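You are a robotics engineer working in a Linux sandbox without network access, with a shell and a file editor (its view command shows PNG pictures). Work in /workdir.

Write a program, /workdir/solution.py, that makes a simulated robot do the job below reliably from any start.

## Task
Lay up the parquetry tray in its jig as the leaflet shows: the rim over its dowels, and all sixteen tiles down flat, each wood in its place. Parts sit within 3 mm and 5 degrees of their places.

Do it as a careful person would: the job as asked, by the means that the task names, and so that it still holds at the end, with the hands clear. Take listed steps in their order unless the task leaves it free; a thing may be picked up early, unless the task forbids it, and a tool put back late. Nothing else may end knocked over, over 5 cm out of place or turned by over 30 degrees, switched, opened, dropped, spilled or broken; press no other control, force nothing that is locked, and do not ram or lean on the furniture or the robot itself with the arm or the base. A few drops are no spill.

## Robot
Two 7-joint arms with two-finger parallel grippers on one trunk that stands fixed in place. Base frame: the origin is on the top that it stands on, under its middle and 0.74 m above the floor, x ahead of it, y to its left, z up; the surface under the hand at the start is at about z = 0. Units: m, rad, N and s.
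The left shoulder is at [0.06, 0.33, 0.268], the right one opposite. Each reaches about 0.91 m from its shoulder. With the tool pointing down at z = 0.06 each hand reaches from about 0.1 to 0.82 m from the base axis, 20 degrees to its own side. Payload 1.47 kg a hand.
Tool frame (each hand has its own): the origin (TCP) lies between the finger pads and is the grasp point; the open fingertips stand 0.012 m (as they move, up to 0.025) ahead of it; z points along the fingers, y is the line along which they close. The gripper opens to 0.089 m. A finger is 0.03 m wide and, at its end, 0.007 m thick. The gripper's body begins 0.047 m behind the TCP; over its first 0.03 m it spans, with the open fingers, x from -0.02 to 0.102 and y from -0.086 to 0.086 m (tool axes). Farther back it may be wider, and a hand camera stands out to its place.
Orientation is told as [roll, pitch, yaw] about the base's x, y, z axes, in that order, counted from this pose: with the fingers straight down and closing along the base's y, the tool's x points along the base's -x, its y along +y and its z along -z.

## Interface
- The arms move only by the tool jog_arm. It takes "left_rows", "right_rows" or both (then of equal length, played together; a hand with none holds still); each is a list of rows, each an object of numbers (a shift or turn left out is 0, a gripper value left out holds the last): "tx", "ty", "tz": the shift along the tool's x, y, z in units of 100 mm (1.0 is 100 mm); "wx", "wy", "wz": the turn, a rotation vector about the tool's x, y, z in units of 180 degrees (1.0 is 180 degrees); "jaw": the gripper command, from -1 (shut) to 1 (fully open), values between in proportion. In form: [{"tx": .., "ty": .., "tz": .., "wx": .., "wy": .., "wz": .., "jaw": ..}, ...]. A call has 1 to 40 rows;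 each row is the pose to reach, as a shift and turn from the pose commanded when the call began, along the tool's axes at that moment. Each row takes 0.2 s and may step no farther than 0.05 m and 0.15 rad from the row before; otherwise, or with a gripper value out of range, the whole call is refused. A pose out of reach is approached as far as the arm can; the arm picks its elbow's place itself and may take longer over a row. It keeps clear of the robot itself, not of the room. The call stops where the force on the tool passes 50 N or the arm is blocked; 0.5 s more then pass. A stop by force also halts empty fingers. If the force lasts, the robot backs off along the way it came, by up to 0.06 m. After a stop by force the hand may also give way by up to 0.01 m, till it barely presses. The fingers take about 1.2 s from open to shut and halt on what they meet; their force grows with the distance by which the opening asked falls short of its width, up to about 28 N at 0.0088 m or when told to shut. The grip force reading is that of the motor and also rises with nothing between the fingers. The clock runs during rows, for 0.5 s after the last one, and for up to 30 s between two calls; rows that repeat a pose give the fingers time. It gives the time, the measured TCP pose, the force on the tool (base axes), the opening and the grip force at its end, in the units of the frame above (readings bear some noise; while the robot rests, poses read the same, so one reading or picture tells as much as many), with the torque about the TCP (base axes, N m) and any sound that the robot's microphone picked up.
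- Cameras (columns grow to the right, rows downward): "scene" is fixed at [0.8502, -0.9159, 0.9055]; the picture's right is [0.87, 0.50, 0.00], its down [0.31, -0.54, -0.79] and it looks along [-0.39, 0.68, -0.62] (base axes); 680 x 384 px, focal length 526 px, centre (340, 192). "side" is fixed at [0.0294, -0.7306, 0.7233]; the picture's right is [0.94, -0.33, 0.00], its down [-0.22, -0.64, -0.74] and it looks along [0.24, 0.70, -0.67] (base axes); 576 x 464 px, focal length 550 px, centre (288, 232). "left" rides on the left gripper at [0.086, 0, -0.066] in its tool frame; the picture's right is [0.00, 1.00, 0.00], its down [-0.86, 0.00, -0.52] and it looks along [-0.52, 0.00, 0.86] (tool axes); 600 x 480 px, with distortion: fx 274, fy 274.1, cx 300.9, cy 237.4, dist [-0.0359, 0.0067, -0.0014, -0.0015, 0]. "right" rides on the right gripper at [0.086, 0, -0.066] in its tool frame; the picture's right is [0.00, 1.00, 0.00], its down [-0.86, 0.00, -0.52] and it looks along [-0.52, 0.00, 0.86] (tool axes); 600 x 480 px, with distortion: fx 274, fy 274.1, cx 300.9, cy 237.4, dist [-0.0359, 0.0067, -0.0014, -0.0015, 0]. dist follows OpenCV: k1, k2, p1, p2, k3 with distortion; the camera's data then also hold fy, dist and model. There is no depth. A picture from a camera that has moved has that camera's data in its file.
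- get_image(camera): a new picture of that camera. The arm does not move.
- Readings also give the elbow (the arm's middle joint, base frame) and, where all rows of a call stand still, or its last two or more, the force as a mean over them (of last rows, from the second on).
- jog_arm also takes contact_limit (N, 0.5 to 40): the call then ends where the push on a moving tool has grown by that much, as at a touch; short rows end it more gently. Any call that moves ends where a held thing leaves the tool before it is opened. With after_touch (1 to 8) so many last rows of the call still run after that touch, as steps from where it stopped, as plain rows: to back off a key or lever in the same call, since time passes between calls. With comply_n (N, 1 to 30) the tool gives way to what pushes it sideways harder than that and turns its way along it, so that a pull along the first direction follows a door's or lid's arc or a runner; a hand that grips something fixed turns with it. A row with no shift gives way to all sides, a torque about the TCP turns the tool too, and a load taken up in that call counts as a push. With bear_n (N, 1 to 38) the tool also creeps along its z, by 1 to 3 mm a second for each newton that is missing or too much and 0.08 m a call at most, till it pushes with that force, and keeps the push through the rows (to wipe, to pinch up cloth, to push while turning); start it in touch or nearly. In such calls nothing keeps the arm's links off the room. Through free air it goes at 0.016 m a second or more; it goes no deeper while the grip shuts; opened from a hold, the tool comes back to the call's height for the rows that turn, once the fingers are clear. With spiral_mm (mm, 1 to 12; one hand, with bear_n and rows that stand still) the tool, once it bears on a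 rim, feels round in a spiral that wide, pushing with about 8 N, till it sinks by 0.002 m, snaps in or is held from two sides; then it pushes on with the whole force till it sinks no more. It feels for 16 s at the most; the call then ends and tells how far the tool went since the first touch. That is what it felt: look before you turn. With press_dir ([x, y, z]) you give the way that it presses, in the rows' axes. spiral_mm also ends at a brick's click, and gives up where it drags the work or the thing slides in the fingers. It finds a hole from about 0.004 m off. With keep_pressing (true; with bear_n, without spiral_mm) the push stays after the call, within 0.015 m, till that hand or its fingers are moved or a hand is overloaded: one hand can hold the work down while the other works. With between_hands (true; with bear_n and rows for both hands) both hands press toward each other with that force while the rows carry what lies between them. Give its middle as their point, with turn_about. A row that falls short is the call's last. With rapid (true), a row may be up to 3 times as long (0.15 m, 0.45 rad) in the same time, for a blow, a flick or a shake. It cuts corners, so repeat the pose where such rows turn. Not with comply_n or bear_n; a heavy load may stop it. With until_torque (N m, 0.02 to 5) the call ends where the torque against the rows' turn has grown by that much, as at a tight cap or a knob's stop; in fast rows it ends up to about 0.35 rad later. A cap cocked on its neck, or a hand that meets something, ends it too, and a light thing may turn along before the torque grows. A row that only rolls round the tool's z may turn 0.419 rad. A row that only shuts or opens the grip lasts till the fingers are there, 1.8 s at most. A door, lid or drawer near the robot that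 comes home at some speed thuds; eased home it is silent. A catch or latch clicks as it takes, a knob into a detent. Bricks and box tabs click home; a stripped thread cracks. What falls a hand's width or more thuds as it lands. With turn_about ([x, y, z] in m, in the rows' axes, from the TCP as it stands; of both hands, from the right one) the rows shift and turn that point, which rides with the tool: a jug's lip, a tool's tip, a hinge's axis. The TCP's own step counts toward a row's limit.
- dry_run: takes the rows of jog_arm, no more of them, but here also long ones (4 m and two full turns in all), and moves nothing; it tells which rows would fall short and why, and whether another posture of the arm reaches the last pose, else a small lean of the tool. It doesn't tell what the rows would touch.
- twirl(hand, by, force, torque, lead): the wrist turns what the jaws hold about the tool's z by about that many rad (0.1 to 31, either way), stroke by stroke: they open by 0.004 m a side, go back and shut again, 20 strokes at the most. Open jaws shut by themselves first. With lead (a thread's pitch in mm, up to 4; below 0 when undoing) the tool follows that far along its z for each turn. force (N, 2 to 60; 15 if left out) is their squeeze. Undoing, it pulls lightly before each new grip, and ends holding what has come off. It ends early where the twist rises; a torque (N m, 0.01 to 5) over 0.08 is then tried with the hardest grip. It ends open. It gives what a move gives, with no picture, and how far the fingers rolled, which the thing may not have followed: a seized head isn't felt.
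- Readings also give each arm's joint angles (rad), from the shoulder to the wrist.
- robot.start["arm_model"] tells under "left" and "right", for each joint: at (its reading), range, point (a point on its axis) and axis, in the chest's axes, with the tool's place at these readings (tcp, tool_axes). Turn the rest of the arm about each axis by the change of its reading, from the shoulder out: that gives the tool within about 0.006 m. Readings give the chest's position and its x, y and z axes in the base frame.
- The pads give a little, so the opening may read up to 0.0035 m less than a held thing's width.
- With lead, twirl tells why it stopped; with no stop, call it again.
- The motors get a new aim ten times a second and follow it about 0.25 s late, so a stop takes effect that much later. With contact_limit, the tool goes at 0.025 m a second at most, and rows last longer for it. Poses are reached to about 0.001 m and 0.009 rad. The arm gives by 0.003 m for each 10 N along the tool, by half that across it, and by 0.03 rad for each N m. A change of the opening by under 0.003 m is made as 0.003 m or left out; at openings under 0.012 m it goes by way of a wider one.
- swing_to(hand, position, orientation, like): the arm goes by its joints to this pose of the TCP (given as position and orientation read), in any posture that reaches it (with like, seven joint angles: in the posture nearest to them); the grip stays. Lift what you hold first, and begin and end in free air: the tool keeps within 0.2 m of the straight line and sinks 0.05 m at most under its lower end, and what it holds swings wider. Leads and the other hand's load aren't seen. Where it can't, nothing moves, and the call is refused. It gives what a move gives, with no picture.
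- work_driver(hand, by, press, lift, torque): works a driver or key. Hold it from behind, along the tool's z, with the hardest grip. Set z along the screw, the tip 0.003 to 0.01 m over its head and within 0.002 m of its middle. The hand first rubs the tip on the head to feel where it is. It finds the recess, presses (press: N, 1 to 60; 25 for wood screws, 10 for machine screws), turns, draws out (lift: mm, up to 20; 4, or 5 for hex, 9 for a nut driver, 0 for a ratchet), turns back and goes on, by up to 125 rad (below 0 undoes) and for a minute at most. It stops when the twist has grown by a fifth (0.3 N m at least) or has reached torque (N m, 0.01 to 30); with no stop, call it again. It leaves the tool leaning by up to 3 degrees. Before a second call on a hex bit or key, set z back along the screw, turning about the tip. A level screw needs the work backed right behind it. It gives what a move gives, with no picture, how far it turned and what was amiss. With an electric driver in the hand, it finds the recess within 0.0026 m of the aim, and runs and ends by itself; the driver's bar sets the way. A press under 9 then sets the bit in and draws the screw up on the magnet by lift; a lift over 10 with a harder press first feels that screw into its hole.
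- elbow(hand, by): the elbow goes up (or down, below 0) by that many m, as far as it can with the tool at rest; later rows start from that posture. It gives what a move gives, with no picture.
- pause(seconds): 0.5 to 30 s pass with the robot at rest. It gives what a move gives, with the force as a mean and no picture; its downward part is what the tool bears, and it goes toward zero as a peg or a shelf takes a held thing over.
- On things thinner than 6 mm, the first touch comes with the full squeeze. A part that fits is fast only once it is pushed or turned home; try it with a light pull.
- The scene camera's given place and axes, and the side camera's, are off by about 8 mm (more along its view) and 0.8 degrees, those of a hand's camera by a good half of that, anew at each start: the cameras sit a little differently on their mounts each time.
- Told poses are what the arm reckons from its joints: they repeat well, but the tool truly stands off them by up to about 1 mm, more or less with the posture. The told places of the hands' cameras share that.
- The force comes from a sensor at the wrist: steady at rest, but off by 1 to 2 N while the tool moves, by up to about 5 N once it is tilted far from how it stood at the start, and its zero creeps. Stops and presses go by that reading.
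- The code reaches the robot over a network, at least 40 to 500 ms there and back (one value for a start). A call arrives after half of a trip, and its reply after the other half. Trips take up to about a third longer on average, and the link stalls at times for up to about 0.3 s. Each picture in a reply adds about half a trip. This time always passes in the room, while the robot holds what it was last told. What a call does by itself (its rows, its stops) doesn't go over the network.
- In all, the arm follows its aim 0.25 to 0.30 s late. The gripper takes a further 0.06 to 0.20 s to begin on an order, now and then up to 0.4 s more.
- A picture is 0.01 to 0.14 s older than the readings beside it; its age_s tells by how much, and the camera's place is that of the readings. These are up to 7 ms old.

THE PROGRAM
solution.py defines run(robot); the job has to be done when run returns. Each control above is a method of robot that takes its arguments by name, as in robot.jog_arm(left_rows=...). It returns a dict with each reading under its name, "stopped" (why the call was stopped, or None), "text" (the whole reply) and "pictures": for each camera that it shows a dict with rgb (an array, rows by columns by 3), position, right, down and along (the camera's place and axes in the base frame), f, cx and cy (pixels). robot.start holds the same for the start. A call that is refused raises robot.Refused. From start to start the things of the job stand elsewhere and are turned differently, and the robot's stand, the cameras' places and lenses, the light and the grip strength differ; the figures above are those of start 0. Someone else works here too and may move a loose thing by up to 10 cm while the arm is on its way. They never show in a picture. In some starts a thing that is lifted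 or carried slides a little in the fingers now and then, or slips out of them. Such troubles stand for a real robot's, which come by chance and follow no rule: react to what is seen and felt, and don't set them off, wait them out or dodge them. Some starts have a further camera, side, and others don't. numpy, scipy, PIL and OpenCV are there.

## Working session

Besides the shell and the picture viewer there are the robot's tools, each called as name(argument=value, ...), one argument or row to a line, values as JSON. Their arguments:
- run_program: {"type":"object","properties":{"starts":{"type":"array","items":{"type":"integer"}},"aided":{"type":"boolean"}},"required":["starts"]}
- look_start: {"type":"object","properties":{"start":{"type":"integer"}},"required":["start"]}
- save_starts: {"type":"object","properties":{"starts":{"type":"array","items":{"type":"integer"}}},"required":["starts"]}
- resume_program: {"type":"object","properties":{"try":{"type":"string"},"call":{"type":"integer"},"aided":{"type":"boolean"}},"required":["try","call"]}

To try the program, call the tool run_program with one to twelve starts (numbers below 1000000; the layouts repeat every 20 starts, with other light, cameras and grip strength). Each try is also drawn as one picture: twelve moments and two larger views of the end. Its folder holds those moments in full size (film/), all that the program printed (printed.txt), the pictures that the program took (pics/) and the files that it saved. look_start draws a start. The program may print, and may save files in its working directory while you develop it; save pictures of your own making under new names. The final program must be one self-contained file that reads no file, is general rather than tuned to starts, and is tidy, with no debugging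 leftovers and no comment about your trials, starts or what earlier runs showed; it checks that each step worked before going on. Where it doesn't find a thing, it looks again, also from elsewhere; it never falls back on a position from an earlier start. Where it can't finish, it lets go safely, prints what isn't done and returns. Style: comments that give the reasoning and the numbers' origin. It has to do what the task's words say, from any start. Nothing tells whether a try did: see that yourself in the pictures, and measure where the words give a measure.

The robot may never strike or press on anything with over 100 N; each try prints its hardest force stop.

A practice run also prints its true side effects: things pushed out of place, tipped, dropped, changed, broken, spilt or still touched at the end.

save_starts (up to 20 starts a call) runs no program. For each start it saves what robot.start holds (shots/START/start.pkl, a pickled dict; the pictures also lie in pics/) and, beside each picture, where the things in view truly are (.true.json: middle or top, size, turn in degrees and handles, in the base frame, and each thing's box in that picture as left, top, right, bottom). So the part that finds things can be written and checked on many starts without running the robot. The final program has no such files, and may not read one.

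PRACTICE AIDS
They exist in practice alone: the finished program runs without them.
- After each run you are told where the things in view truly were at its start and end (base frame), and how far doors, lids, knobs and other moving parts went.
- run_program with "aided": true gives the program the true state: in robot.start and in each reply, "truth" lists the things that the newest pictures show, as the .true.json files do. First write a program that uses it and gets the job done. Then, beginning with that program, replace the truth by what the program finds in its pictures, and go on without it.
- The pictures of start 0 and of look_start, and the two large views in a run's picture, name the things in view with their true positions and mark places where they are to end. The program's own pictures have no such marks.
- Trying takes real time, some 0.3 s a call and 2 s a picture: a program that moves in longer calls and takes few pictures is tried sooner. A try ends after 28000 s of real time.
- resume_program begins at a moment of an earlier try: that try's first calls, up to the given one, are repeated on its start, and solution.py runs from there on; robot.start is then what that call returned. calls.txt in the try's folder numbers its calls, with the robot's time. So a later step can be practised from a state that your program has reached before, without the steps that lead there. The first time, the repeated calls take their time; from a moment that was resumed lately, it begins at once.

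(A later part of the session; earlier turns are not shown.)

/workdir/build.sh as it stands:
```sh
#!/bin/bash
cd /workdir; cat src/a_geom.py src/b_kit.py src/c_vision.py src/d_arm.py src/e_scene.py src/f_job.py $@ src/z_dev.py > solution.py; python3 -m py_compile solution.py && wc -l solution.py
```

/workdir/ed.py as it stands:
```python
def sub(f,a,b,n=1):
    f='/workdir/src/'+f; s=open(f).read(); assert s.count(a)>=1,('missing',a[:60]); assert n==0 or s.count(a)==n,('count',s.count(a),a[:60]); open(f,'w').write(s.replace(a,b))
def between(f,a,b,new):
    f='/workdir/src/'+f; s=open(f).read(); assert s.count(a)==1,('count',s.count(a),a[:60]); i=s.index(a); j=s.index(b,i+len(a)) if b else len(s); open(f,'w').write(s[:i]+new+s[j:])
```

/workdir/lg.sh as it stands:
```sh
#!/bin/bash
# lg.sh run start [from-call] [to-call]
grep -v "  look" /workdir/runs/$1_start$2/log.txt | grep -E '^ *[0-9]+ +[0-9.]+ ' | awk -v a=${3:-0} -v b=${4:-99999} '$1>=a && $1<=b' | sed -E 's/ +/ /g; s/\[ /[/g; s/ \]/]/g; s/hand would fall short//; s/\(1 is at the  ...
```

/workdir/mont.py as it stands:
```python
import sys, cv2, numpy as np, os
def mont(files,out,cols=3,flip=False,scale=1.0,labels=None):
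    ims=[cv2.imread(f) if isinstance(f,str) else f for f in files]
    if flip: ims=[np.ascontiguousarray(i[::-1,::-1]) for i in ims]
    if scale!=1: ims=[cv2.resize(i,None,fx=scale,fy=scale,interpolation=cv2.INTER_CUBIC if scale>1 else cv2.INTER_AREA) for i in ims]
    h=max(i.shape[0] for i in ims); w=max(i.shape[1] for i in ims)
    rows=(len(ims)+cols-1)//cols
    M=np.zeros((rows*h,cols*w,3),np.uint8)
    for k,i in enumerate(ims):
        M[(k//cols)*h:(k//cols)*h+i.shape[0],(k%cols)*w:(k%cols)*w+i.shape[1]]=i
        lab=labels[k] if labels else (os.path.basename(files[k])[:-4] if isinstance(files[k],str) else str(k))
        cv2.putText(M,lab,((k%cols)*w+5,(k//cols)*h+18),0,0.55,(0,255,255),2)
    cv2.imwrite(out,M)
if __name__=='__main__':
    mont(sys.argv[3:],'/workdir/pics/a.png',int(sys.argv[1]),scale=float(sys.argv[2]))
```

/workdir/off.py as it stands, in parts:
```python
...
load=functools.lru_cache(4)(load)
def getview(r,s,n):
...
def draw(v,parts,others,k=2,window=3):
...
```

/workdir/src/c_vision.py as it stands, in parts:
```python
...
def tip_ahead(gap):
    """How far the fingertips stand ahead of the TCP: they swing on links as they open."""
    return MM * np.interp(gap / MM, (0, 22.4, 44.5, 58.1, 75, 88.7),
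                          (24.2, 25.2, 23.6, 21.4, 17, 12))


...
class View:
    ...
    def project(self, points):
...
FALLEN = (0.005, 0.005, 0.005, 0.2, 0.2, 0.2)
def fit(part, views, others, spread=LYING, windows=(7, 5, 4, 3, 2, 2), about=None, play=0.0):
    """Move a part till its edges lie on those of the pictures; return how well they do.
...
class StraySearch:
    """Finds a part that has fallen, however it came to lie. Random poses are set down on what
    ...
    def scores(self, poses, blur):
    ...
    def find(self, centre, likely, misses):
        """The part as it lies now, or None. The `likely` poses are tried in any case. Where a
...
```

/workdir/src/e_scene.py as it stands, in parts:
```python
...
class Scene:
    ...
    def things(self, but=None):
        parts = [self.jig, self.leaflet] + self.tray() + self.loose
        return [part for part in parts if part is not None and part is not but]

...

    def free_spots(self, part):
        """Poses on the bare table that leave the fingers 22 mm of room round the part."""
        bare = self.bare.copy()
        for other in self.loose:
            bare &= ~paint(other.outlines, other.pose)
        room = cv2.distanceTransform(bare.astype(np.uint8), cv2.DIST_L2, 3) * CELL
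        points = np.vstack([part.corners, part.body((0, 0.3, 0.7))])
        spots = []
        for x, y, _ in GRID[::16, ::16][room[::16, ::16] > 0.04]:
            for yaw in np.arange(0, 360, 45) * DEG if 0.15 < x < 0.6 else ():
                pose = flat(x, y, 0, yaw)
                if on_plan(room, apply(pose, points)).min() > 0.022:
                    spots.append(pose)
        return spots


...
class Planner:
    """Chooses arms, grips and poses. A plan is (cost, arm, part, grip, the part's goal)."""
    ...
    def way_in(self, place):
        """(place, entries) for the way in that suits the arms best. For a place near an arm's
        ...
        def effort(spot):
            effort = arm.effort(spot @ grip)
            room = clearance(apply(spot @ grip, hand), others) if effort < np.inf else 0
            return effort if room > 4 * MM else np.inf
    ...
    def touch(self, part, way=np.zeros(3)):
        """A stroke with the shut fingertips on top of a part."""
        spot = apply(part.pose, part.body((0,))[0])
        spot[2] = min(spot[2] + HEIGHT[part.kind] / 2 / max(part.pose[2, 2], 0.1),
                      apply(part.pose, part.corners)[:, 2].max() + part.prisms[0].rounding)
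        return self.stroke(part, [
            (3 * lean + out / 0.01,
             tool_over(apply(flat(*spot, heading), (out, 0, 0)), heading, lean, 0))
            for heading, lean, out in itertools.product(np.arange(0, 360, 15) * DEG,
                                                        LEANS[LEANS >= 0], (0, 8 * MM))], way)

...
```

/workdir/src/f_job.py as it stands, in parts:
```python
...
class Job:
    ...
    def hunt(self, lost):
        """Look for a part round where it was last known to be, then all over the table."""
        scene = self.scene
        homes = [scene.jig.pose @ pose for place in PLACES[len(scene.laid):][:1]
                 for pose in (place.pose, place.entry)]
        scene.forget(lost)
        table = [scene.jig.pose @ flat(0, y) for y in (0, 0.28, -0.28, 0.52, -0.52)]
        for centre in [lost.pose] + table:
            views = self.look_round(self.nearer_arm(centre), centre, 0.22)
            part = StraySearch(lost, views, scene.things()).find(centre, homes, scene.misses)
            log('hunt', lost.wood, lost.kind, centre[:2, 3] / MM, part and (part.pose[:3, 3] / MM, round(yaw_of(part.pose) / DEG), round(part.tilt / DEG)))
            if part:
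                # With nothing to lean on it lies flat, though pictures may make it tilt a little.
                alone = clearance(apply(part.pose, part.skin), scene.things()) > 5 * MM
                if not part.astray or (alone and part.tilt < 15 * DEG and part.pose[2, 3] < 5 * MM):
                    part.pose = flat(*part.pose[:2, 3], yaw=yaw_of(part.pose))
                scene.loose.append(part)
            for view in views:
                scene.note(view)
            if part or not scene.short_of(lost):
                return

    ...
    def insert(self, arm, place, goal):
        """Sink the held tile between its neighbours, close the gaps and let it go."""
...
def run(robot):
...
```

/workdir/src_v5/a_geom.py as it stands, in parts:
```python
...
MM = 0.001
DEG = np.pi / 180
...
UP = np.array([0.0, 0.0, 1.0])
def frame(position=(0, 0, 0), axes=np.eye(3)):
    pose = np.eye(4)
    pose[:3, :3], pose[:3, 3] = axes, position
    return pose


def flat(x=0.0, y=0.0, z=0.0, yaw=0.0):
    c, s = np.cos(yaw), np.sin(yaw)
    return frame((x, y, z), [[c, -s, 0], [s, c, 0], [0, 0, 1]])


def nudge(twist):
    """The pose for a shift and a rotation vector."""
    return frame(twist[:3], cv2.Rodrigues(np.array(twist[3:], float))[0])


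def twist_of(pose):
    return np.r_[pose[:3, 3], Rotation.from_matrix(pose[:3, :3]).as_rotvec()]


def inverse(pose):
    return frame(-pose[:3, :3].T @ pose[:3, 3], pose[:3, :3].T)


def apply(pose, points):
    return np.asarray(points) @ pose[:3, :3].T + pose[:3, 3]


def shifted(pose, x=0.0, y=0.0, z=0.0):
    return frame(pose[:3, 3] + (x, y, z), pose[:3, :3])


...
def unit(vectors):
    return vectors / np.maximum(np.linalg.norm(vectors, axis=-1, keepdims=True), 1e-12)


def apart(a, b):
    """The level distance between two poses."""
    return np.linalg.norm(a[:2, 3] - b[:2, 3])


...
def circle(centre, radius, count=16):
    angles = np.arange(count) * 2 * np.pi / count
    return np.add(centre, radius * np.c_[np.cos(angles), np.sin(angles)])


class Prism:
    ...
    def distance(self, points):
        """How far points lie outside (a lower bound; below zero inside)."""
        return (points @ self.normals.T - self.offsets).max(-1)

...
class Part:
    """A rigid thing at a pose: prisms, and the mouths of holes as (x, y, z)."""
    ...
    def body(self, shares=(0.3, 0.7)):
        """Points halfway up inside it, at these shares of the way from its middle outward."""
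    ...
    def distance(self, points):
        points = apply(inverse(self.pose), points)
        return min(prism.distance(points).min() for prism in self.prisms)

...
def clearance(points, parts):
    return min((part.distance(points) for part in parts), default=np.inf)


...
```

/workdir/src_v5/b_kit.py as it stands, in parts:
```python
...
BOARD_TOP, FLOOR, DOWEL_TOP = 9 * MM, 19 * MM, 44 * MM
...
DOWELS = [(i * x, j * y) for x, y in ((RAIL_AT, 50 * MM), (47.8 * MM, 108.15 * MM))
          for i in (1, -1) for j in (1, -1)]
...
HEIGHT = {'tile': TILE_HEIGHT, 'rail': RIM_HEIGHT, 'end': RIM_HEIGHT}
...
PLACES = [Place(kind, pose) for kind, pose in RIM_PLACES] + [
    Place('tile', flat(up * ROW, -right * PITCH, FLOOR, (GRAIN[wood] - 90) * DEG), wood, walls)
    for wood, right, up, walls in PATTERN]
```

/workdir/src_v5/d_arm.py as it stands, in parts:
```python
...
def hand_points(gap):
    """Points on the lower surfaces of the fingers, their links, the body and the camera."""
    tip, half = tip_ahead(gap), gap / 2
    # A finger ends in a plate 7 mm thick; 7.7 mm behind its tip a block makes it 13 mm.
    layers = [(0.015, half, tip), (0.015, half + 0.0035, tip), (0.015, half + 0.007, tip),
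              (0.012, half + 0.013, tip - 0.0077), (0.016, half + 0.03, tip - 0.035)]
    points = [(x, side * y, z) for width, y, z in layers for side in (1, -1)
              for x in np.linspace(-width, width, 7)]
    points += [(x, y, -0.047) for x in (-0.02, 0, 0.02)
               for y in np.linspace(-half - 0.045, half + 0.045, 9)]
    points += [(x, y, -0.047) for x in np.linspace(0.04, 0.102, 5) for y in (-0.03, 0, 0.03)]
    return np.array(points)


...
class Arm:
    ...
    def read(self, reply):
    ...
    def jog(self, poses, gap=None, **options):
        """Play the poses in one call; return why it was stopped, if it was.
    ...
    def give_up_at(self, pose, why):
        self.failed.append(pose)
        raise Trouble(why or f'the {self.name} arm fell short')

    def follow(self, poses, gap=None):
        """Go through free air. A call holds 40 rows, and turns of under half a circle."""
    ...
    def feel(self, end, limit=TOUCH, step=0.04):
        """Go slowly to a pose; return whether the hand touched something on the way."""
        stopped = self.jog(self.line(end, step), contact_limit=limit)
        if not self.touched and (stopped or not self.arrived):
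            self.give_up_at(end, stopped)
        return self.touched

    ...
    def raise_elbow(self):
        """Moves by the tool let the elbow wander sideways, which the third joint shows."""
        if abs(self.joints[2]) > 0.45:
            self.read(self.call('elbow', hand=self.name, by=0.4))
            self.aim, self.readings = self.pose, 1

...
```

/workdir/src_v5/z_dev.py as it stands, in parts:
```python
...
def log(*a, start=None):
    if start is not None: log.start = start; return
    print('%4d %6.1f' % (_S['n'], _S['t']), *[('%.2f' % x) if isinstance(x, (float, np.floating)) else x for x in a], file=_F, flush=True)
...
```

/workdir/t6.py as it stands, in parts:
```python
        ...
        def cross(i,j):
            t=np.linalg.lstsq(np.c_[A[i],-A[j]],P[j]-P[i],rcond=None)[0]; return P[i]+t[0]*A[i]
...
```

```bash
cd /workdir && ./lg.sh 023 44 50 62 | cut -c1-150; cat sp.py; python3 sp.py 023 44 3 1 14 15 16 17 18 19
```

```text
 50 120.8 TROUBLE INJECTED DROP
 55 134.6 PIC 14
 58 139.9 PIC 15
 61 144.7 PIC 16
 61 144.7 stray [424.93 4.83 34.53] 119.03 14.90 0.50 0.92 -8.69
 61 144.7 stray [424.85 5.18 34.38] 119.00 15.23 0.53 0.92 -8.59
 61 144.7 stray [427.21 4.64 25.97] 117.72 8.50 0.33 0.87 -1.27
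 61 144.7 stray [425.62 6.62 33.44] 117.68 11.59 0.41 0.91 -3.31
 61 144.7 stray [427.46 -5.9 57.73] -61.78 162.78 0.40 0.88 -8.16
 61 144.7 stray [407.87 37.27 54.86] 120.38 34.51 0.27 0.96 3.68
 61 144.7 stray [407.44 47.13 24.66] 115.73 8.06 0.26 0.84 4.07
 61 144.7 stray [403.02 47.23 20.28] 117.00 11.12 0.26 0.79 -2.60
 61 144.7 stray [437.86 -25.15 55.1] 114.88 171.10 0.45 0.68 -0.35
 61 144.7 stray [437.68 -25.83 55.3] 114.51 170.17 0.44 0.67 0.50
 61 144.7 stray [409. 50. 22.75] 117.10 16.78 0.29 0.80 -1.46
 61 144.7 stray [431.13 -11.3 69.36] 118.56 167.01 0.34 0.84 0.82
 61 144.7 stray [408.53 -1.27 40.94] -62.66 83.10 0.36 0.87 -3.31
 61 144.7 stray [402.21 55.96 17.38] 117.80 8.07 0.26 0.75 -3.29
 61 144.7 stray [409.24 -10.23 57.88] 119.31 79.13 0.35 0.96 -1.29
 61 144.7 stray [405.91 -1.4 13.78] 90.91 3.16 0.47 0.80 -4.10
 61 144.7 stray [405.91 -1.4 13.78] 90.91 3.16 0.47 0.80 -4.10
 61 144.7 hunt oak rail [405.53 -0.2] None
# sp.py run start cols scale pic numbers...  (program pictures by order, 1-based)
import sys,glob,cv2
from mont import mont
r,s,c,sc=sys.argv[1:5]; F=sorted((f for f in glob.glob(f'/workdir/runs/{r}_start{s}/pics/*.png') if '/000_' not in f),key=lambda f:int(f.split('/')[-1].split('_')[0]))
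N=[int(x) for x in sys.argv[5:]]
mont([cv2.imread(F[n-1 if n>0 else n])[:420] for n in N],'/workdir/pics/a.png',int(c),scale=float(sc),labels=[str(n) for n in N])
```

View /workdir/pics/a.png

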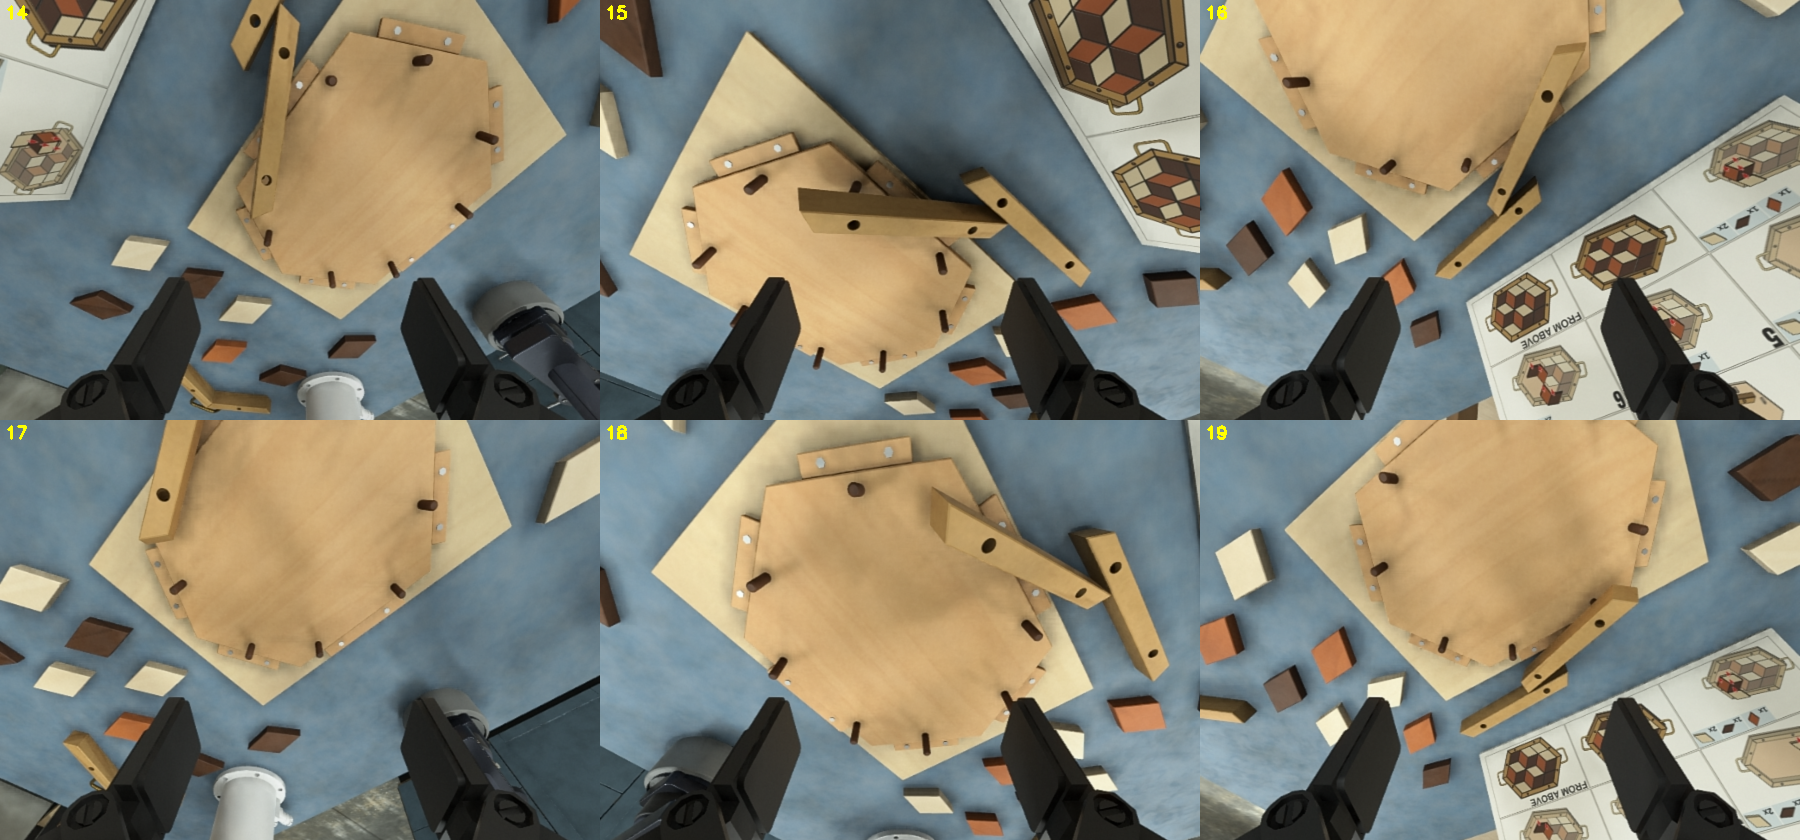

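```bash
cd /workdir && cat > /tmp/e.py <<'EOF'
import sys; sys.path.insert(0,'/workdir')
from ed import *
between('d_arm.py',"    def follow(self, poses, gap=None):","    def feel(self",'''    def follow(self, poses, gap=None):
        """Go through free air. A call holds 40 rows, each within 0.05 m and 0.15 rad of the one
        before, as told from the call's start; there, turns stay under half a circle."""
        while poses:
            poses = [step for start, end in zip([self.aim] + poses, poses)
                     for step in self.line(end, 0.048, start, 0.14)]
            turns = np.array([twist_of(inverse(self.aim) @ pose)[3:] for pose in poses[:40]])
            beyond = ((np.linalg.norm(turns[1:], axis=1) > 2.9)
                      | (np.linalg.norm(np.diff(turns, axis=0), axis=1) > 0.148))
            count = 1 + np.argmax(np.r_[beyond, True])
            stopped = self.jog(poses[:count], gap)
            if not stopped and not self.arrived:
                self.raise_elbow()
                stopped = self.jog(self.line(poses[count - 1]), gap)
            if stopped or not self.arrived:
                self.give_up_at(poses[-1], stopped)
            poses = poses[count:]

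    def line(self, end, step=0.04, start=None, turn=0.13):
        start = self.aim if start is None else start
        way = twist_of(inverse(start) @ end)
        count = int(max(np.linalg.norm(way[:3]) / step, np.linalg.norm(way[3:]) / turn)) + 1
        return [start @ nudge(way * (i + 1) / count) for i in range(count)]

''')
EOF
python3 /tmp/e.py; cat rec.py; cat off.py
python3 - <<'EOF'
# how are accepted rows spaced: by true angle or by vector difference?
import sys,glob,numpy as np
sys.path.insert(0,'/workdir')
from rec import load
from scipy.spatial.transform import Rotation as R
mx=[0,0]; n=0;m=0
for d in glob.glob('/workdir/runs/02[23]_start*'):
    r,s=d.split('/')[-1].split('_start')
    for name,kw,rep in load(r,s):
        if name!='jog_arm': continue
        rows=kw.get('left_rows') or kw.get('right_rows')
        v=np.array([[0,0,0]]+[[x['wx'],x['wy'],x['wz']] for x in rows])*np.pi
        p=np.array([[0,0,0]]+[[x['tx'],x['ty'],x['tz']] for x in rows])*.1
        dv=np.linalg.norm(np.diff(v,axis=0),axis=1); da=(R.from_rotvec(v[:-1]).inv()*R.from_rotvec(v[1:])).magnitude()
        if isinstance(rep,str): 
            if m<2 or s=='45' and m<12: print('refused',s,dv[:2],da[:2],np.linalg.norm(np.diff(p,axis=0),axis=1)[:2],p[1]); 
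            m+=1
        else: mx=np.maximum(mx,[dv.max(),da.max()]); n+=dv.max()>.148
print(mx,n)
EOF
```

```text
import pickle,sys
def load(r,s,name='rec'):
    f=open(f'/workdir/runs/{r}_start{s}/{name}.pkl','rb'); R=[]
    try:
        while 1: R.append(pickle.load(f))
    except EOFError: pass
    return R
if __name__=='__main__':
    R=load(sys.argv[1],sys.argv[2])
    for i in range(int(sys.argv[3]),min(int(sys.argv[4])+1,len(R))):
        n,kw,rep=R[i]; h='left' if 'left_rows' in kw or kw.get('hand')=='left' else 'right'
        if n in('dry_run','get_image') or isinstance(rep,str): print(i,n,rep if isinstance(rep,str) else rep['text'][:100] if n=='dry_run' else ''); continue
        rows=kw.get(h+'_rows',[{}])
        print(i,n,h,len(rows),{k:round(v,3) for k,v in rows[-1].items() if abs(v)>2e-3},{k:v for k,v in kw.items() if 'rows' not in k and k!='press_dir'},rep[h+'_position'],rep[h+'_ft_force'],rep[h+'_finger_gap'],(rep['stopped'] or '')[:70], rep[h+'_joint angles'] if len(sys.argv)>5 else '')
# offline helpers: views(run,start) -> list of (snap, View)
import pickle,glob,json,sys,os,time
exec(open('/workdir/solution.py').read().split('# ---- dev shim')[0])
def log(*a,**k): pass
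from rec import load
from mont import mont
np.set_printoptions(precision=2,suppress=True,linewidth=200)
class _A: pass
import functools
load=functools.lru_cache(4)(load)
def getview(r,s,n):
    sn=load(r,s,'snap'); sn=sn[n-1 if n>0 else n]; F=sorted((f for f in glob.glob(f'/workdir/runs/{r}_start{s}/pics/*.png') if '/000_' not in f),key=lambda f:int(f.split('/')[-1].split('_')[0]))
    f=F[n-1 if n>0 else n]; p=json.load(open(f[:-4]+'.json')); p['rgb']=cv2.imread(f)[...,::-1]
    a=_A(); a.pose,a.gap,a.mount,a.table,a.name=sn['pose'],sn['gap'],sn['mount'],sn['table'],sn['arm']
    v=View(p,a); v.raw=p['rgb']
    j=Scene(); j.jig=sn['jig'] is not None and Part('jig',sn['jig']) or None; j.leaflet=Part('leaflet',sn['leaflet']) if sn['leaflet'] is not None else None
    j.laid=[PLACES[k] for k in sn['laid']]; j.loose=[Part(k,p,w or 'oak') for k,p,w in sn['loose']]; j.sn=sn
    if 'bare' in sn: j.bare=np.unpackbits(sn['bare']).reshape(j.bare.shape).astype(bool)
    for p in j.loose: p.range=0.3; p.score=0.8
    return j,v
def draw(v,parts,others,k=2,window=3):
    im=cv2.resize(v.raw[:420,:,::-1],None,fx=k,fy=k,interpolation=cv2.INTER_CUBIC)
    for p in parts:
        pts,sl,e,w=v.edge_errors(p,others,window)
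        if not len(pts): continue
        for px,ee,ww in zip(v.project(pts),e,w):
            c=(255,0,0) if ww==0 else (0,200,0) if abs(ee)<0.6 else (0,255,255) if abs(ee)<1.2 else (0,0,255)
            cv2.circle(im,tuple(((px+.5)*k*16-8).astype(int)),24,c,-1,cv2.LINE_AA,4)
    return im
refused 45 [0.15463422 0.15099146] [0.15463422 0.15099024] [0.02780219 0.02829199] [ 0.02565152 -0.01024302 -0.00316882]
refused 45 [0.15463422 0.15099146] [0.15463422 0.15099024] [0.02780219 0.02829199] [ 0.02565152 -0.01024302 -0.00316882]
refused 45 [0.15463422 0.15099146] [0.15463422 0.15099024] [0.02780219 0.02829199] [ 0.02565152 -0.01024302 -0.00316882]
refused 45 [0.15463422 0.15099146] [0.15463422 0.15099024] [0.02780219 0.02829199] [ 0.02565152 -0.01024302 -0.00316882]
refused 45 [0.15463422 0.15099146] [0.15463422 0.15099024] [0.02780219 0.02829199] [ 0.02565152 -0.01024302 -0.00316882]
refused 45 [0.15463422 0.15099146] [0.15463422 0.15099024] [0.02780219 0.02829199] [ 0.02565152 -0.01024302 -0.00316882]
refused 45 [0.15463422 0.15099146] [0.15463422 0.15099024] [0.02780219 0.02829199] [ 0.02565152 -0.01024302 -0.00316882]
refused 45 [0.15463422 0.15099146] [0.15463422 0.15099024] [0.02780219 0.02829199] [ 0.02565152 -0.01024302 -0.00316882]
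[0.15430821 0.1459023 ] 1
```

```bash
cd /workdir && cat > /tmp/e.py <<'EOF'
import sys; sys.path.insert(0,'/workdir')
from ed import *
between('d_arm.py',"    def follow(self, poses, gap=None):","            stopped = self.jog(poses[:count], gap)",'''    def follow(self, poses, gap=None):
        """Go through free air. A call holds 40 rows of up to 0.05 m and 0.15 rad each, and
        turns of under half a circle."""
        while poses:
            poses = [step for start, end in zip([self.aim] + poses, poses)
                     for step in self.line(end, 0.048, start, 0.145)]
            turns = [np.linalg.norm(twist_of(inverse(self.aim) @ pose)[3:]) for pose in poses[:40]]
            count = next((i for i, turn in enumerate(turns) if turn > 2.9), len(turns))
''')
EOF
python3 /tmp/e.py; ./build.sh; cat > t31.py <<'EOF'
from off import *
r,s='023','44'
V=[getview(r,s,n) for n in (14,15,16)]; sc=V[-1][0]; views=[v for _,v in V]
h=sc.sn['handled']; lost=Part('rail',h[1],'oak'); others=sc.things()
best=[]
rng=np.random.default_rng(0)
for i in range(150):
    p=Part('rail',flat(.425+rng.normal()*.005,rng.normal()*.01,.04+rng.normal()*.005,(119+180*(i%2))*DEG)@nudge([0,0,.013,0,rng.normal()*.15,0])@nudge([0,0,0,rng.uniform(-1,1),0,0])@flat(z=-.013),'oak')
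    q=fit(p,views,others,FALLEN,(6,4,3,2,2)); best.append((q,p))
best.sort(key=lambda b:-b[0])
for q,p in best[:5]: print(round(q,2),p.pose[:3,3]/MM,Rotation.from_matrix(p.pose[:3,:3]).as_euler('ZYX')/DEG,clearance(apply(p.pose,p.skin),others)/MM)
mont([draw(v,[best[0][1]],others,1) for v in views],'pics/a.png',3)
EOF
python3 t31.py; nproc
```

```text
2075 solution.py
0.53 [427.33   7.54  32.75] [-59.02  15.85   9.16] -8.850656375201153
0.51 [427.22   4.09  36.41] [118.78 -11.53  -8.83] -4.753929207635614
0.5 [429.95  -0.74  44.81] [118.51  -1.43  -9.28] 8.169636884861331
0.5 [423.96   2.89  36.47] [119.   -12.29  -1.15] -6.826343898495776
0.45 [437.12   3.88  46.68] [-62.12   3.72  31.12] 8.601947320762156
2
```

View /workdir/pics/a.png

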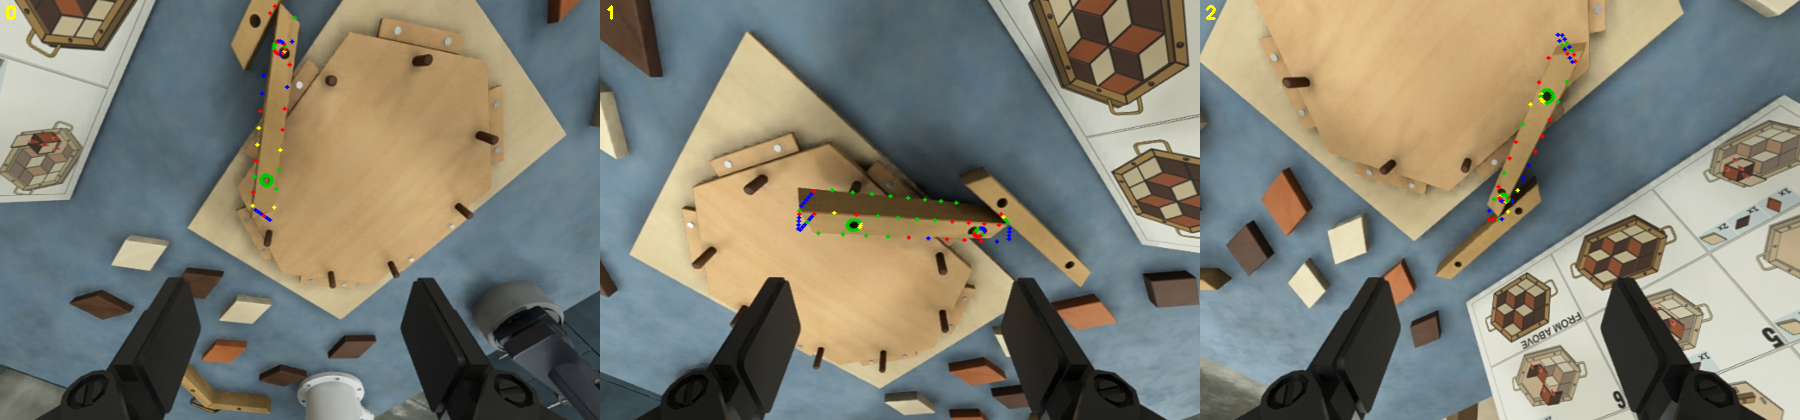

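```bash
cd /workdir && cat > t32.py <<'EOF'
from off import *
from scipy.optimize import least_squares
r,s='023','44'
V=[getview(r,s,n) for n in (14,15,16)]; sc=V[-1][0]; views=[v for _,v in V]
H=[]
for px in ([(284,52),(372,230),(304,193)],[(267,181),(253,225),(347,97)]):
    o=least_squares(lambda p:np.concatenate([v.project(p)-q for v,q in zip(views,px)]),[.42,0,.05]); print(o.x/MM,o.fun); H.append(o.x)
print(np.linalg.norm(H[0]-H[1]))
others=sc.things(); best=[]
for sg in (1,-1):
  for roll in np.arange(-60,61,10)*DEG:
    x=unit(H[1]-H[0])*sg; y=unit(np.cross(UP,x)); P=frame((H[0]+H[1])/2,np.array([x,y,np.cross(x,y)]).T)@nudge([0,0,0,roll,0,0])@flat(z=-.026)
    p=Part('rail',P,'oak'); best.append((fit(p,views,others,FALLEN,(6,4,3,2,2)),p))
best.sort(key=lambda b:-b[0])
for q,p in best[:3]: print(round(q,2),p.pose[:3,3]/MM,Rotation.from_matrix(p.pose[:3,:3]).as_euler('ZYX')/DEG,clearance(apply(p.pose,p.skin),others)/MM)
p=best[0][1]
h=sc.sn['handled']; lost=Part('rail',h[1],'oak'); S=StraySearch(lost,views,others)
P=S.poses(apply(p.pose,S.middle)[None,:2],Rotation.from_matrix(p.pose[None,:3,:3])); print(P[0,:3,3]/MM,[ (S.scores(P,b),S.scores(p.pose[None],b)) for b in (4,1.5)])
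EOF
python3 t32.py
```

```text
[448.62 -40.81  37.34] [-1.48  0.61  1.06  0.01 -2.03 -0.85]
[402.58  40.66  72.16] [-1.13 -0.6   0.31  0.46 -0.35 -0.94]
0.09984745634719103
0.98 [424.6    9.73  29.58] [118.97 -20.81  -9.33] -7.724047487189294
0.97 [424.56   9.73  29.54] [118.97 -20.81  -9.23] -7.6889136391974855
0.97 [424.55   9.72  29.53] [118.97 -20.81  -9.18] -7.681371659240481
[424.6    9.73  54.23] [(array([0.95]), array([1.42])), (array([0.6]), array([1.06]))]
```

```bash
cd /workdir && cat > t33.py <<'EOF'
from off import *
r,s='023','44'
for pics in ((14,15,16),(17,18,19)):
    V=[getview(r,s,n) for n in pics]; sc=V[-1][0]; views=[v for _,v in V]
    h=sc.sn['handled']; lost=Part('rail',h[1],'oak'); centre=flat(.405,0) if pics[0]==14 else flat(.31,0)
    for o in sc.loose:
        if apart(o.pose,centre)<.25:
            before=o.pose; q=fit(o,views,sc.things(),windows=(11,9,7,5,4,3,2,2)); print(o.kind,round(q,2),twist_of(inverse(before)@o.pose)[[0,1,5]]/MM)
            if q<.72: o.pose=before
    for k in range(3):
        t=time.time(); p=StraySearch(lost,views,sc.things()).find(centre,[],()); print(p and (p.pose[:3,3]/MM,p.tilt/DEG),time.time()-t)
EOF
python3 t33.py
```

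```text
tile 1.0 [0.24 0.3  4.19]
tile 0.96 [-0.42  0.28 -3.1 ]
rail 0.94 [  0.77   5.8  -71.81]
tile 1.0 [-0.28  0.81 -2.11]
tile 0.85 [-0.89 -0.1   7.67]
(array([426.3 ,  10.04,  25.04]), np.float64(20.047164917355218)) 5.356269598007202
(array([424.54,   9.72,  29.54]), np.float64(22.660075107384145)) 5.296342611312866
(array([424.53,   9.71,  29.55]), np.float64(22.655049591715876)) 5.141728162765503
tile 0.97 [-0.8   0.23 19.57]
tile 1.0 [-0.12  0.44 -5.86]
rail 0.97 [-0.07  0.29  3.88]
tile 0.53 [-10.75  -2.29   2.94]
None 5.182358026504517
None 4.925079822540283
None 5.378298759460449
```

```bash
cd /workdir && python3 rec.py 023 44 247 249 | cut -c1-260; python3 rec.py 023 44 293 295 | cut -c1-260;  ./lg.sh 023 44 240 296 | grep -E 'PIC|hover' | tr '\n' ';'; python3 - <<'EOF'
import subprocess,re
L=open('/workdir/runs/023_start44/log.txt').read().split('\n')
P=[int(l.split()[-1]) for l in L if ' PIC ' in l and 238<=int(l.split()[0])<=247]
print(P); subprocess.run(['python3','sp.py','023','44','2','1.3']+[str(p) for p in P[-4:]],cwd='/workdir')
EOF
```

```text
247 get_image 
248 jog_arm left 3 {'tx': 0.548, 'ty': -0.148, 'tz': 0.9, 'wy': 0.003} {} [0.3929, 0.0411, 0.0874] [-1.2, -0.8, -0.8] 0.0348  
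249 jog_arm left 1 {'tx': 0.154, 'tz': 0.257} {'contact_limit': 4.0} [0.3911, 0.0408, 0.0706] [-1.5, -0.4, -1.0] 0.0348 stopped in row 1 (left hand): the force on the tool changed by as much 
293 get_image 
294 jog_arm right 3 {'tx': -0.549, 'ty': 0.198, 'tz': 0.877, 'wy': -0.002} {} [0.3951, 0.0421, 0.0877] [0.4, 1.0, 0.2] 0.0341  
295 jog_arm right 1 {'tx': -0.153, 'tz': 0.26} {'contact_limit': 4.0} [0.3918, 0.0405, 0.0693] [-1.2, 1.1, 0.9] 0.0337 stopped in row 1 (right hand): the force on the tool changed by as muc 
 241 584.2 PIC 51; 244 589.0 PIC 52; 247 601.5 PIC 53; 247 601.5 hover left rail [438.44 16.68] True [0.15 0.18 0.65 -0.49 9.85 0.6] 34.80 90.00; 258 624.1 PIC 54; 261 629.5 PIC 55; 263 633.2 PIC 56; 270 659.7 PIC 57; 270 659.7 hover right rail [439.31 16.7] True [-0.23 0.46 0.45 4.07 -13.83 0.19] 33.70 90.00; 281 685.2 PIC 58; 284 690.4 PIC 59; 286 694.1 PIC 60; 293 721.0 PIC 61; 293 721.0 hover right rail [438.61 16.57] True [-0.18 0.04 0.29 -1.23 -7.64 -1.37] 34.10 90.00;[50, 51, 52, 53]
```

View /workdir/pics/a.png

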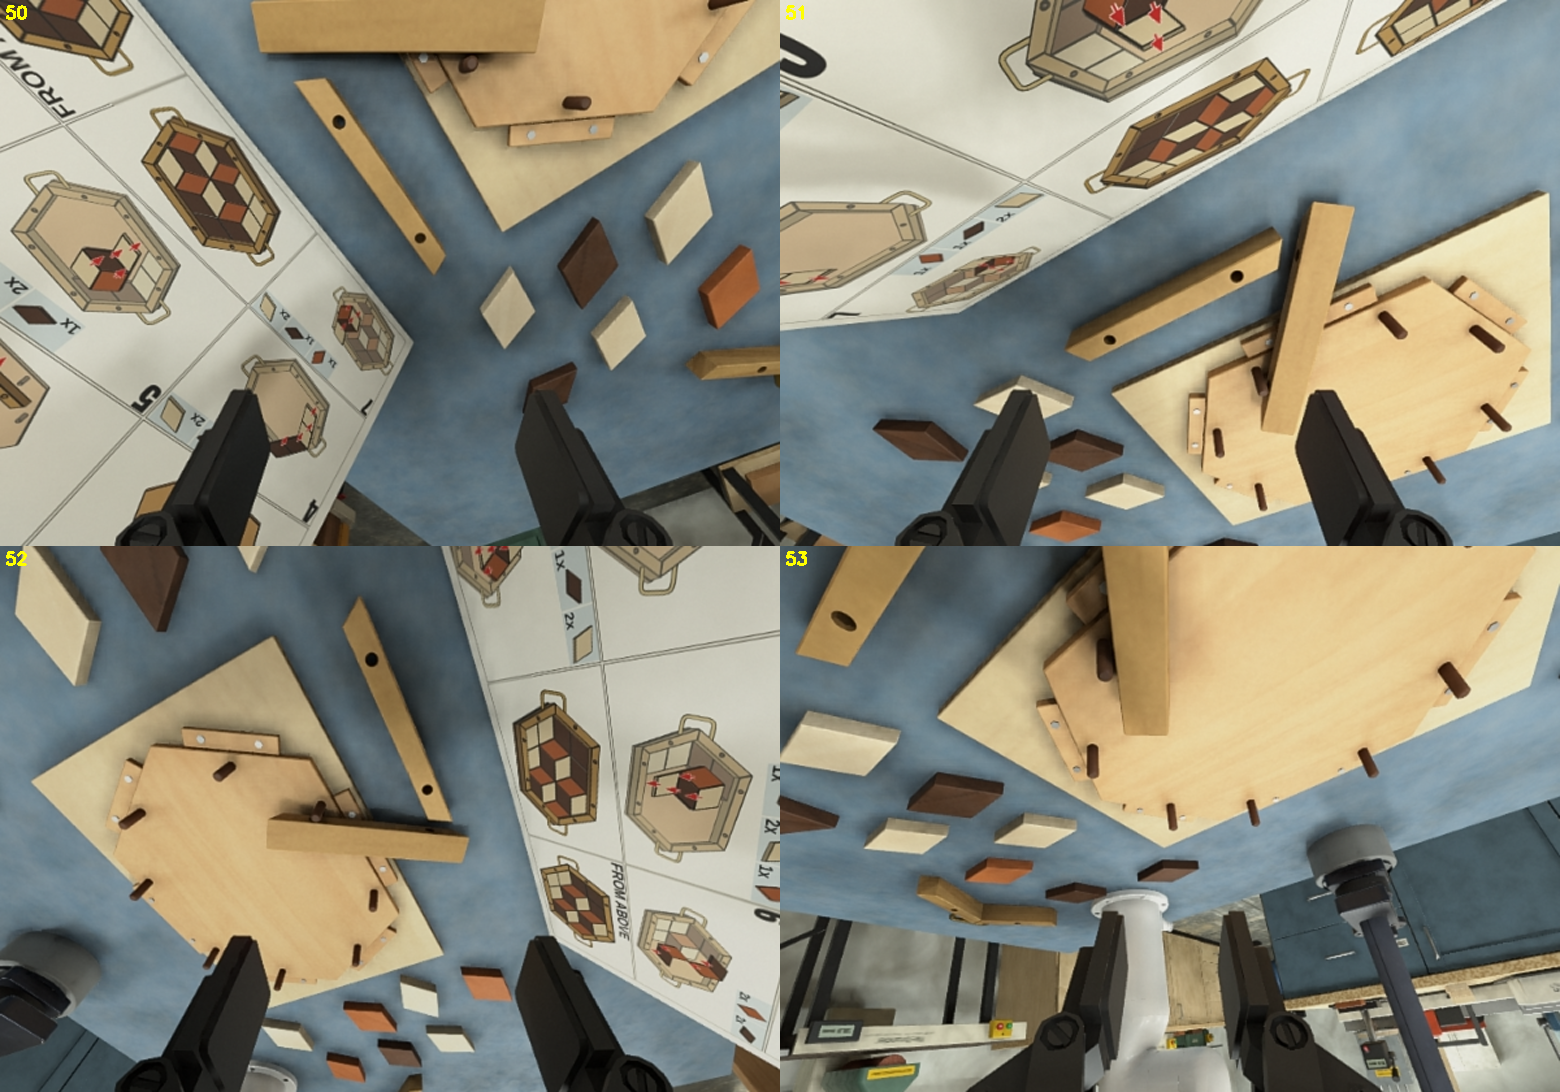

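```bash
cd /workdir && cat > t34.py <<'EOF'
from off import *
R=load('023','44'); sc,v=getview('023','44',53)
rep=R[249][2]; turn=Rotation.from_euler('xyz',rep['left_orientation']).as_matrix(); P=frame(rep['left_position'],turn@np.diag([-1.,1,-1]))
d=np.array(R[249][1]['left_rows'][-1]['tx']),
print(sc.jig.pose[:3,3], [(p.kind,p.pose[:3,3]) for p in sc.loose if p.astray])
for dow in DOWELS[:2]:
    c=apply(sc.jig.pose,np.r_[dow,DOWEL_TOP]); print('dowel top in tool frame',apply(inverse(P),c)/MM)
print(tip_ahead(.0348),rep['left_ft_torque'])
rail=[p for p in sc.loose if p.astray][0]
for dz in (0,-.005,-.01,-.013): print(dz,clearance(apply(shifted(P,z=dz),hand_points(.0348)),[sc.jig])/MM, rail.distance(apply(shifted(P,z=dz),hand_points(.0348)))/MM)
EOF
python3 t34.py
```

```text
[ 0.31 -0.   -0.  ] [('rail', array([0.44, 0.02, 0.02]))]
dowel top in tool frame [ 18.77 -18.3   17.76]
dowel top in tool frame [71.94 63.58 -3.9 ]
0.024302262443438912 [0.08, -0.11, -0.09]
0 2.6763247348026846 3.9459423763253607
-0.005 2.6763247379437485 3.3942372379064873
-0.01 2.6763247410848123 2.8425320994876144
-0.013 2.676324742969437 2.511509016436285
```

```bash
cd /workdir && cat > t35.py <<'EOF'
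from off import *
# entries and ways for every place on some layouts
class Rb: pass
out=[]
for r,s in (('022','300'),('022','301'),('022','303'),('023','54')):
    R=load(r,s); rb=Rb(); rb.start=R[0][2]; arms=[Arm(rb,'left'),Arm(rb,'right')]
    sc,_=getview(r,s,13); sc.loose=[]; pl=Planner(sc,arms); row=[]
    for k,place in enumerate(PLACES):
        sc.laid=PLACES[:k]; way,e=pl.way_in(place)
        row.append('%d%s:%.1f'%(len(e),'' if way is place else '*',min(c+a.effort(g@gr) for c,gr,g in e for a in arms)))
    print(s,*row)
EOF
python3 t35.py; cat > /tmp/e.py <<'EOF'
import sys; sys.path.insert(0,'/workdir')
from ed import *
sub('d_arm.py',"""              for x in np.linspace(-width, width, 7)]
""","""              for x in np.linspace(-width, width, 7)]
    # The plate's narrow sides face downward too when the hand leans.
    points += [(x, side * y, tip - back * MM) for x in (-0.015, 0.015) for side in (1, -1)
               for y in (half, half + 0.007) for back in (6, 12, 18, 24)]
""")
sub('e_scene.py',"""        spot = apply(part.pose, part.body((0,))[0])
        spot[2] = min(spot[2] + HEIGHT[part.kind] / 2 / max(part.pose[2, 2], 0.1),
                      apply(part.pose, part.corners)[:, 2].max() + part.prisms[0].rounding)
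""","""        prism, middle = part.prisms[0], part.body((0,))[0]
        rises = np.maximum(prism.normals @ part.pose[2, :3], 1e-6)
        spot = apply(part.pose, middle) + UP * min((prism.offsets - prism.normals @ middle) / rises)
""")
sub('e_scene.py',"""    def free_spots(self, part):""","""    def track(self, views):
        \"\"\"Follow the parts that something in falling has knocked a little aside.\"\"\"
        for part in [part for part in self.loose if not part.astray]:
            before = part.pose
            if fit(part, views, self.things(), windows=(11, 9, 7, 5, 4, 3, 2, 2)) < 0.8:
                part.pose = before

    def free_spots(self, part):""")
sub('f_job.py',"""            part = StraySearch(lost, views""","""            scene.track([views, centre])
            part = StraySearch(lost, views""")
sub('f_job.py',"scene.track([views, centre])","scene.track(views, centre)")
sub('e_scene.py',"""    def track(self, views):
        \"\"\"Follow the parts that something in falling has knocked a little aside.\"\"\"
        for part in [part for part in self.loose if not part.astray]:
            before = part.pose
            if fit(part, views, self.things(), windows=(11, 9, 7, 5, 4, 3, 2, 2)) < 0.8:
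                part.pose = before
""","""    def track(self, views, centre):
        \"\"\"Follow the parts near a spot, which a falling one may have knocked a little aside.\"\"\"
        for part in self.loose:
            before = part.pose
            if (not part.astray and apart(before, centre) < 0.2
                    and fit(part, views, self.things(), windows=(11, 9, 7, 5, 4, 3, 2, 2)) < 0.8):
                part.pose = before
""")
EOF
python3 /tmp/e.py; ./build.sh; python3 t35.py; awk 'length>100 && $0 !~ /log\(/ {print FILENAME": "FNR": "$0}' src/[a-f]_*.py; time python3 t30.py 0 150 | tail -5
```

```text
300 10:0.0 10:0.1 4:0.0 4:0.0 4:1.1 4:1.2 4:1.2 4:1.1 4:1.1 24:0.0 24:0.0 24:0.0 4:1.1 24:0.0 24:0.0 4:1.1 4:1.1 16:0.0 24:0.0 24:0.0
301 10:0.0 10:0.0 4:0.0 4:0.0 4:1.1 4:1.1 4:1.1 4:1.1 4:1.1 24:0.0 24:0.0 24:0.0 4:1.1 24:0.0 24:0.0 4:1.1 4:1.1 16:0.0 24:0.0 24:0.0
303 10:0.0 10:0.1 4:0.0 4:0.0 4:1.1 4:1.1 4:1.1 4:1.1 4:1.1 24:0.0 24:0.0 24:0.0 4:1.1 24:0.0 24:0.0 4:1.3 4:1.1 16:0.1 24:0.1 24:0.1
54 10:0.1 130:3.1 4:0.2 4:0.0 124*:1.6 24*:0.9 4:1.8 4:1.3 24*:2.3 24:1.6 24:2.3 24:0.3 4:1.3 24:0.2 24:2.3 4:2.8 4:1.2 16:0.1 24:0.4 24:0.2
2087 solution.py
300 10:0.0 10:0.1 4:0.0 4:0.0 4:1.1 4:1.2 4:1.2 4:1.1 4:1.1 24:0.0 24:0.0 24:0.0 4:1.1 24:0.0 24:0.0 4:1.1 4:1.1 16:0.0 24:0.0 24:0.0
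301 10:0.0 10:0.0 4:0.0 4:0.0 4:1.1 4:1.1 4:1.1 4:1.1 4:1.1 24:0.0 24:0.0 24:0.0 4:1.1 24:0.0 24:0.0 4:1.1 4:1.1 16:0.0 24:0.0 24:0.0
303 10:0.0 10:0.1 4:0.0 4:0.0 4:1.1 4:1.1 4:1.1 4:1.1 4:1.1 24:0.0 24:0.0 24:0.0 4:1.1 24:0.0 24:0.0 4:1.3 4:1.1 16:0.1 24:0.1 24:0.1
54 10:0.1 130:3.1 4:0.2 4:0.0 124*:1.6 24*:0.9 4:1.8 4:1.3 24*:2.3 24:1.6 24:2.3 24:0.3 4:1.3 24:0.2 24:2.3 4:2.8 4:1.2 16:0.1 24:0.4 24:0.2
Counter({'ok': 129, 'mok': 19, 'dmok': 1, 'dok': 1})
real	0m12.939s
user	0m20.552s
sys	0m0.647s
```

```bash
cd /workdir && X='stray' ./lg.sh 023 42 50 100 | cut -c1-140; ./lg.sh 023 40 66 76 | grep PIC; X='stray' ./lg.sh 023 49 54 78 | cut -c1-140
```

```text
 50 129.8 TROUBLE INJECTED DROP
 57 148.0 PIC 14
 60 153.9 PIC 15
 62 158.1 PIC 16
 62 158.1 hunt oak rail [405.67 0.53] (array([404.06, 36.07, 44.84]), -85, 2)
 62 158.1 == oak rail at (96, 0) mm in the jig
 62 158.1 detour [490. 120. 0.] 0.00
 64 171.2 PIC 17
 64 171.2 hover left rail [404.22 36.42] False [-0.3 -0.46 -0.15 -9.97 -1.11 4.23] 32.30 0.00
 64 171.2 TROUBLE it no longer lies where it was seen
 71 189.7 PIC 18
 74 195.2 PIC 19
 77 200.7 PIC 20
 77 200.7 hunt oak rail [404.22 36.42] (array([406.28, 12.59, 45.71]), 95, 3)
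 77 200.7 == oak rail at (96, 0) mm in the jig
 77 200.7 detour [490. 120. 0.] 0.00
 80 215.7 PIC 21
 80 215.7 hover left rail [406.25 12.59] False [-0.07 0.06 0.01 1.08 2.47 -4.5] 31.60 0.00
 80 215.7 TROUBLE it no longer lies where it was seen
 87 234.3 PIC 22
 90 239.8 PIC 23
 93 245.4 PIC 24
 93 245.4 hunt oak rail [406.25 12.59] (array([407.44, -2.45, 36.39]), 96, 10)
 93 245.4 == oak rail at (96, 0) mm in the jig
 93 245.4 detour [490. 120. 0.] 0.00
 96 259.7 PIC 25
 96 259.7 hover left rail [407.93 -2.57] True [0.41 -1.01 0.03 -19.29 -8.42 15.85] 32.30 0.00
 99 266.1 gripped 18.10 [0.4 -0.5 -0.2]
 66 139.1 PIC 17
 73 151.6 PIC 18
 76 156.6 PIC 19
 54 128.3 TROUBLE INJECTED DROP
 66 154.6 PIC 14
 69 159.1 PIC 15
 72 163.5 PIC 16
 72 163.5 hunt oak rail [406.47 0.4] (array([416.94, -4.87, 30.03]), 66, 91)
 72 163.5 == oak rail at (96, 0) mm in the jig
 72 163.5 detour [320. 0. 140.] 90.00
 75 179.0 PIC 17
 75 179.0 hover left rail [416.84 -4.84] True [0.02 0.18 0.47 -1.17 -8.39 1.34] 34.70 90.00
 77 182.3 TROUBLE the hand met something on its way down
```

```bash
cd /workdir && ./lg.sh 023 40 96 101 | grep PIC; python3 sp.py 023 40 3 1 18 19 24
```

```text
 100 203.4 PIC 24
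```

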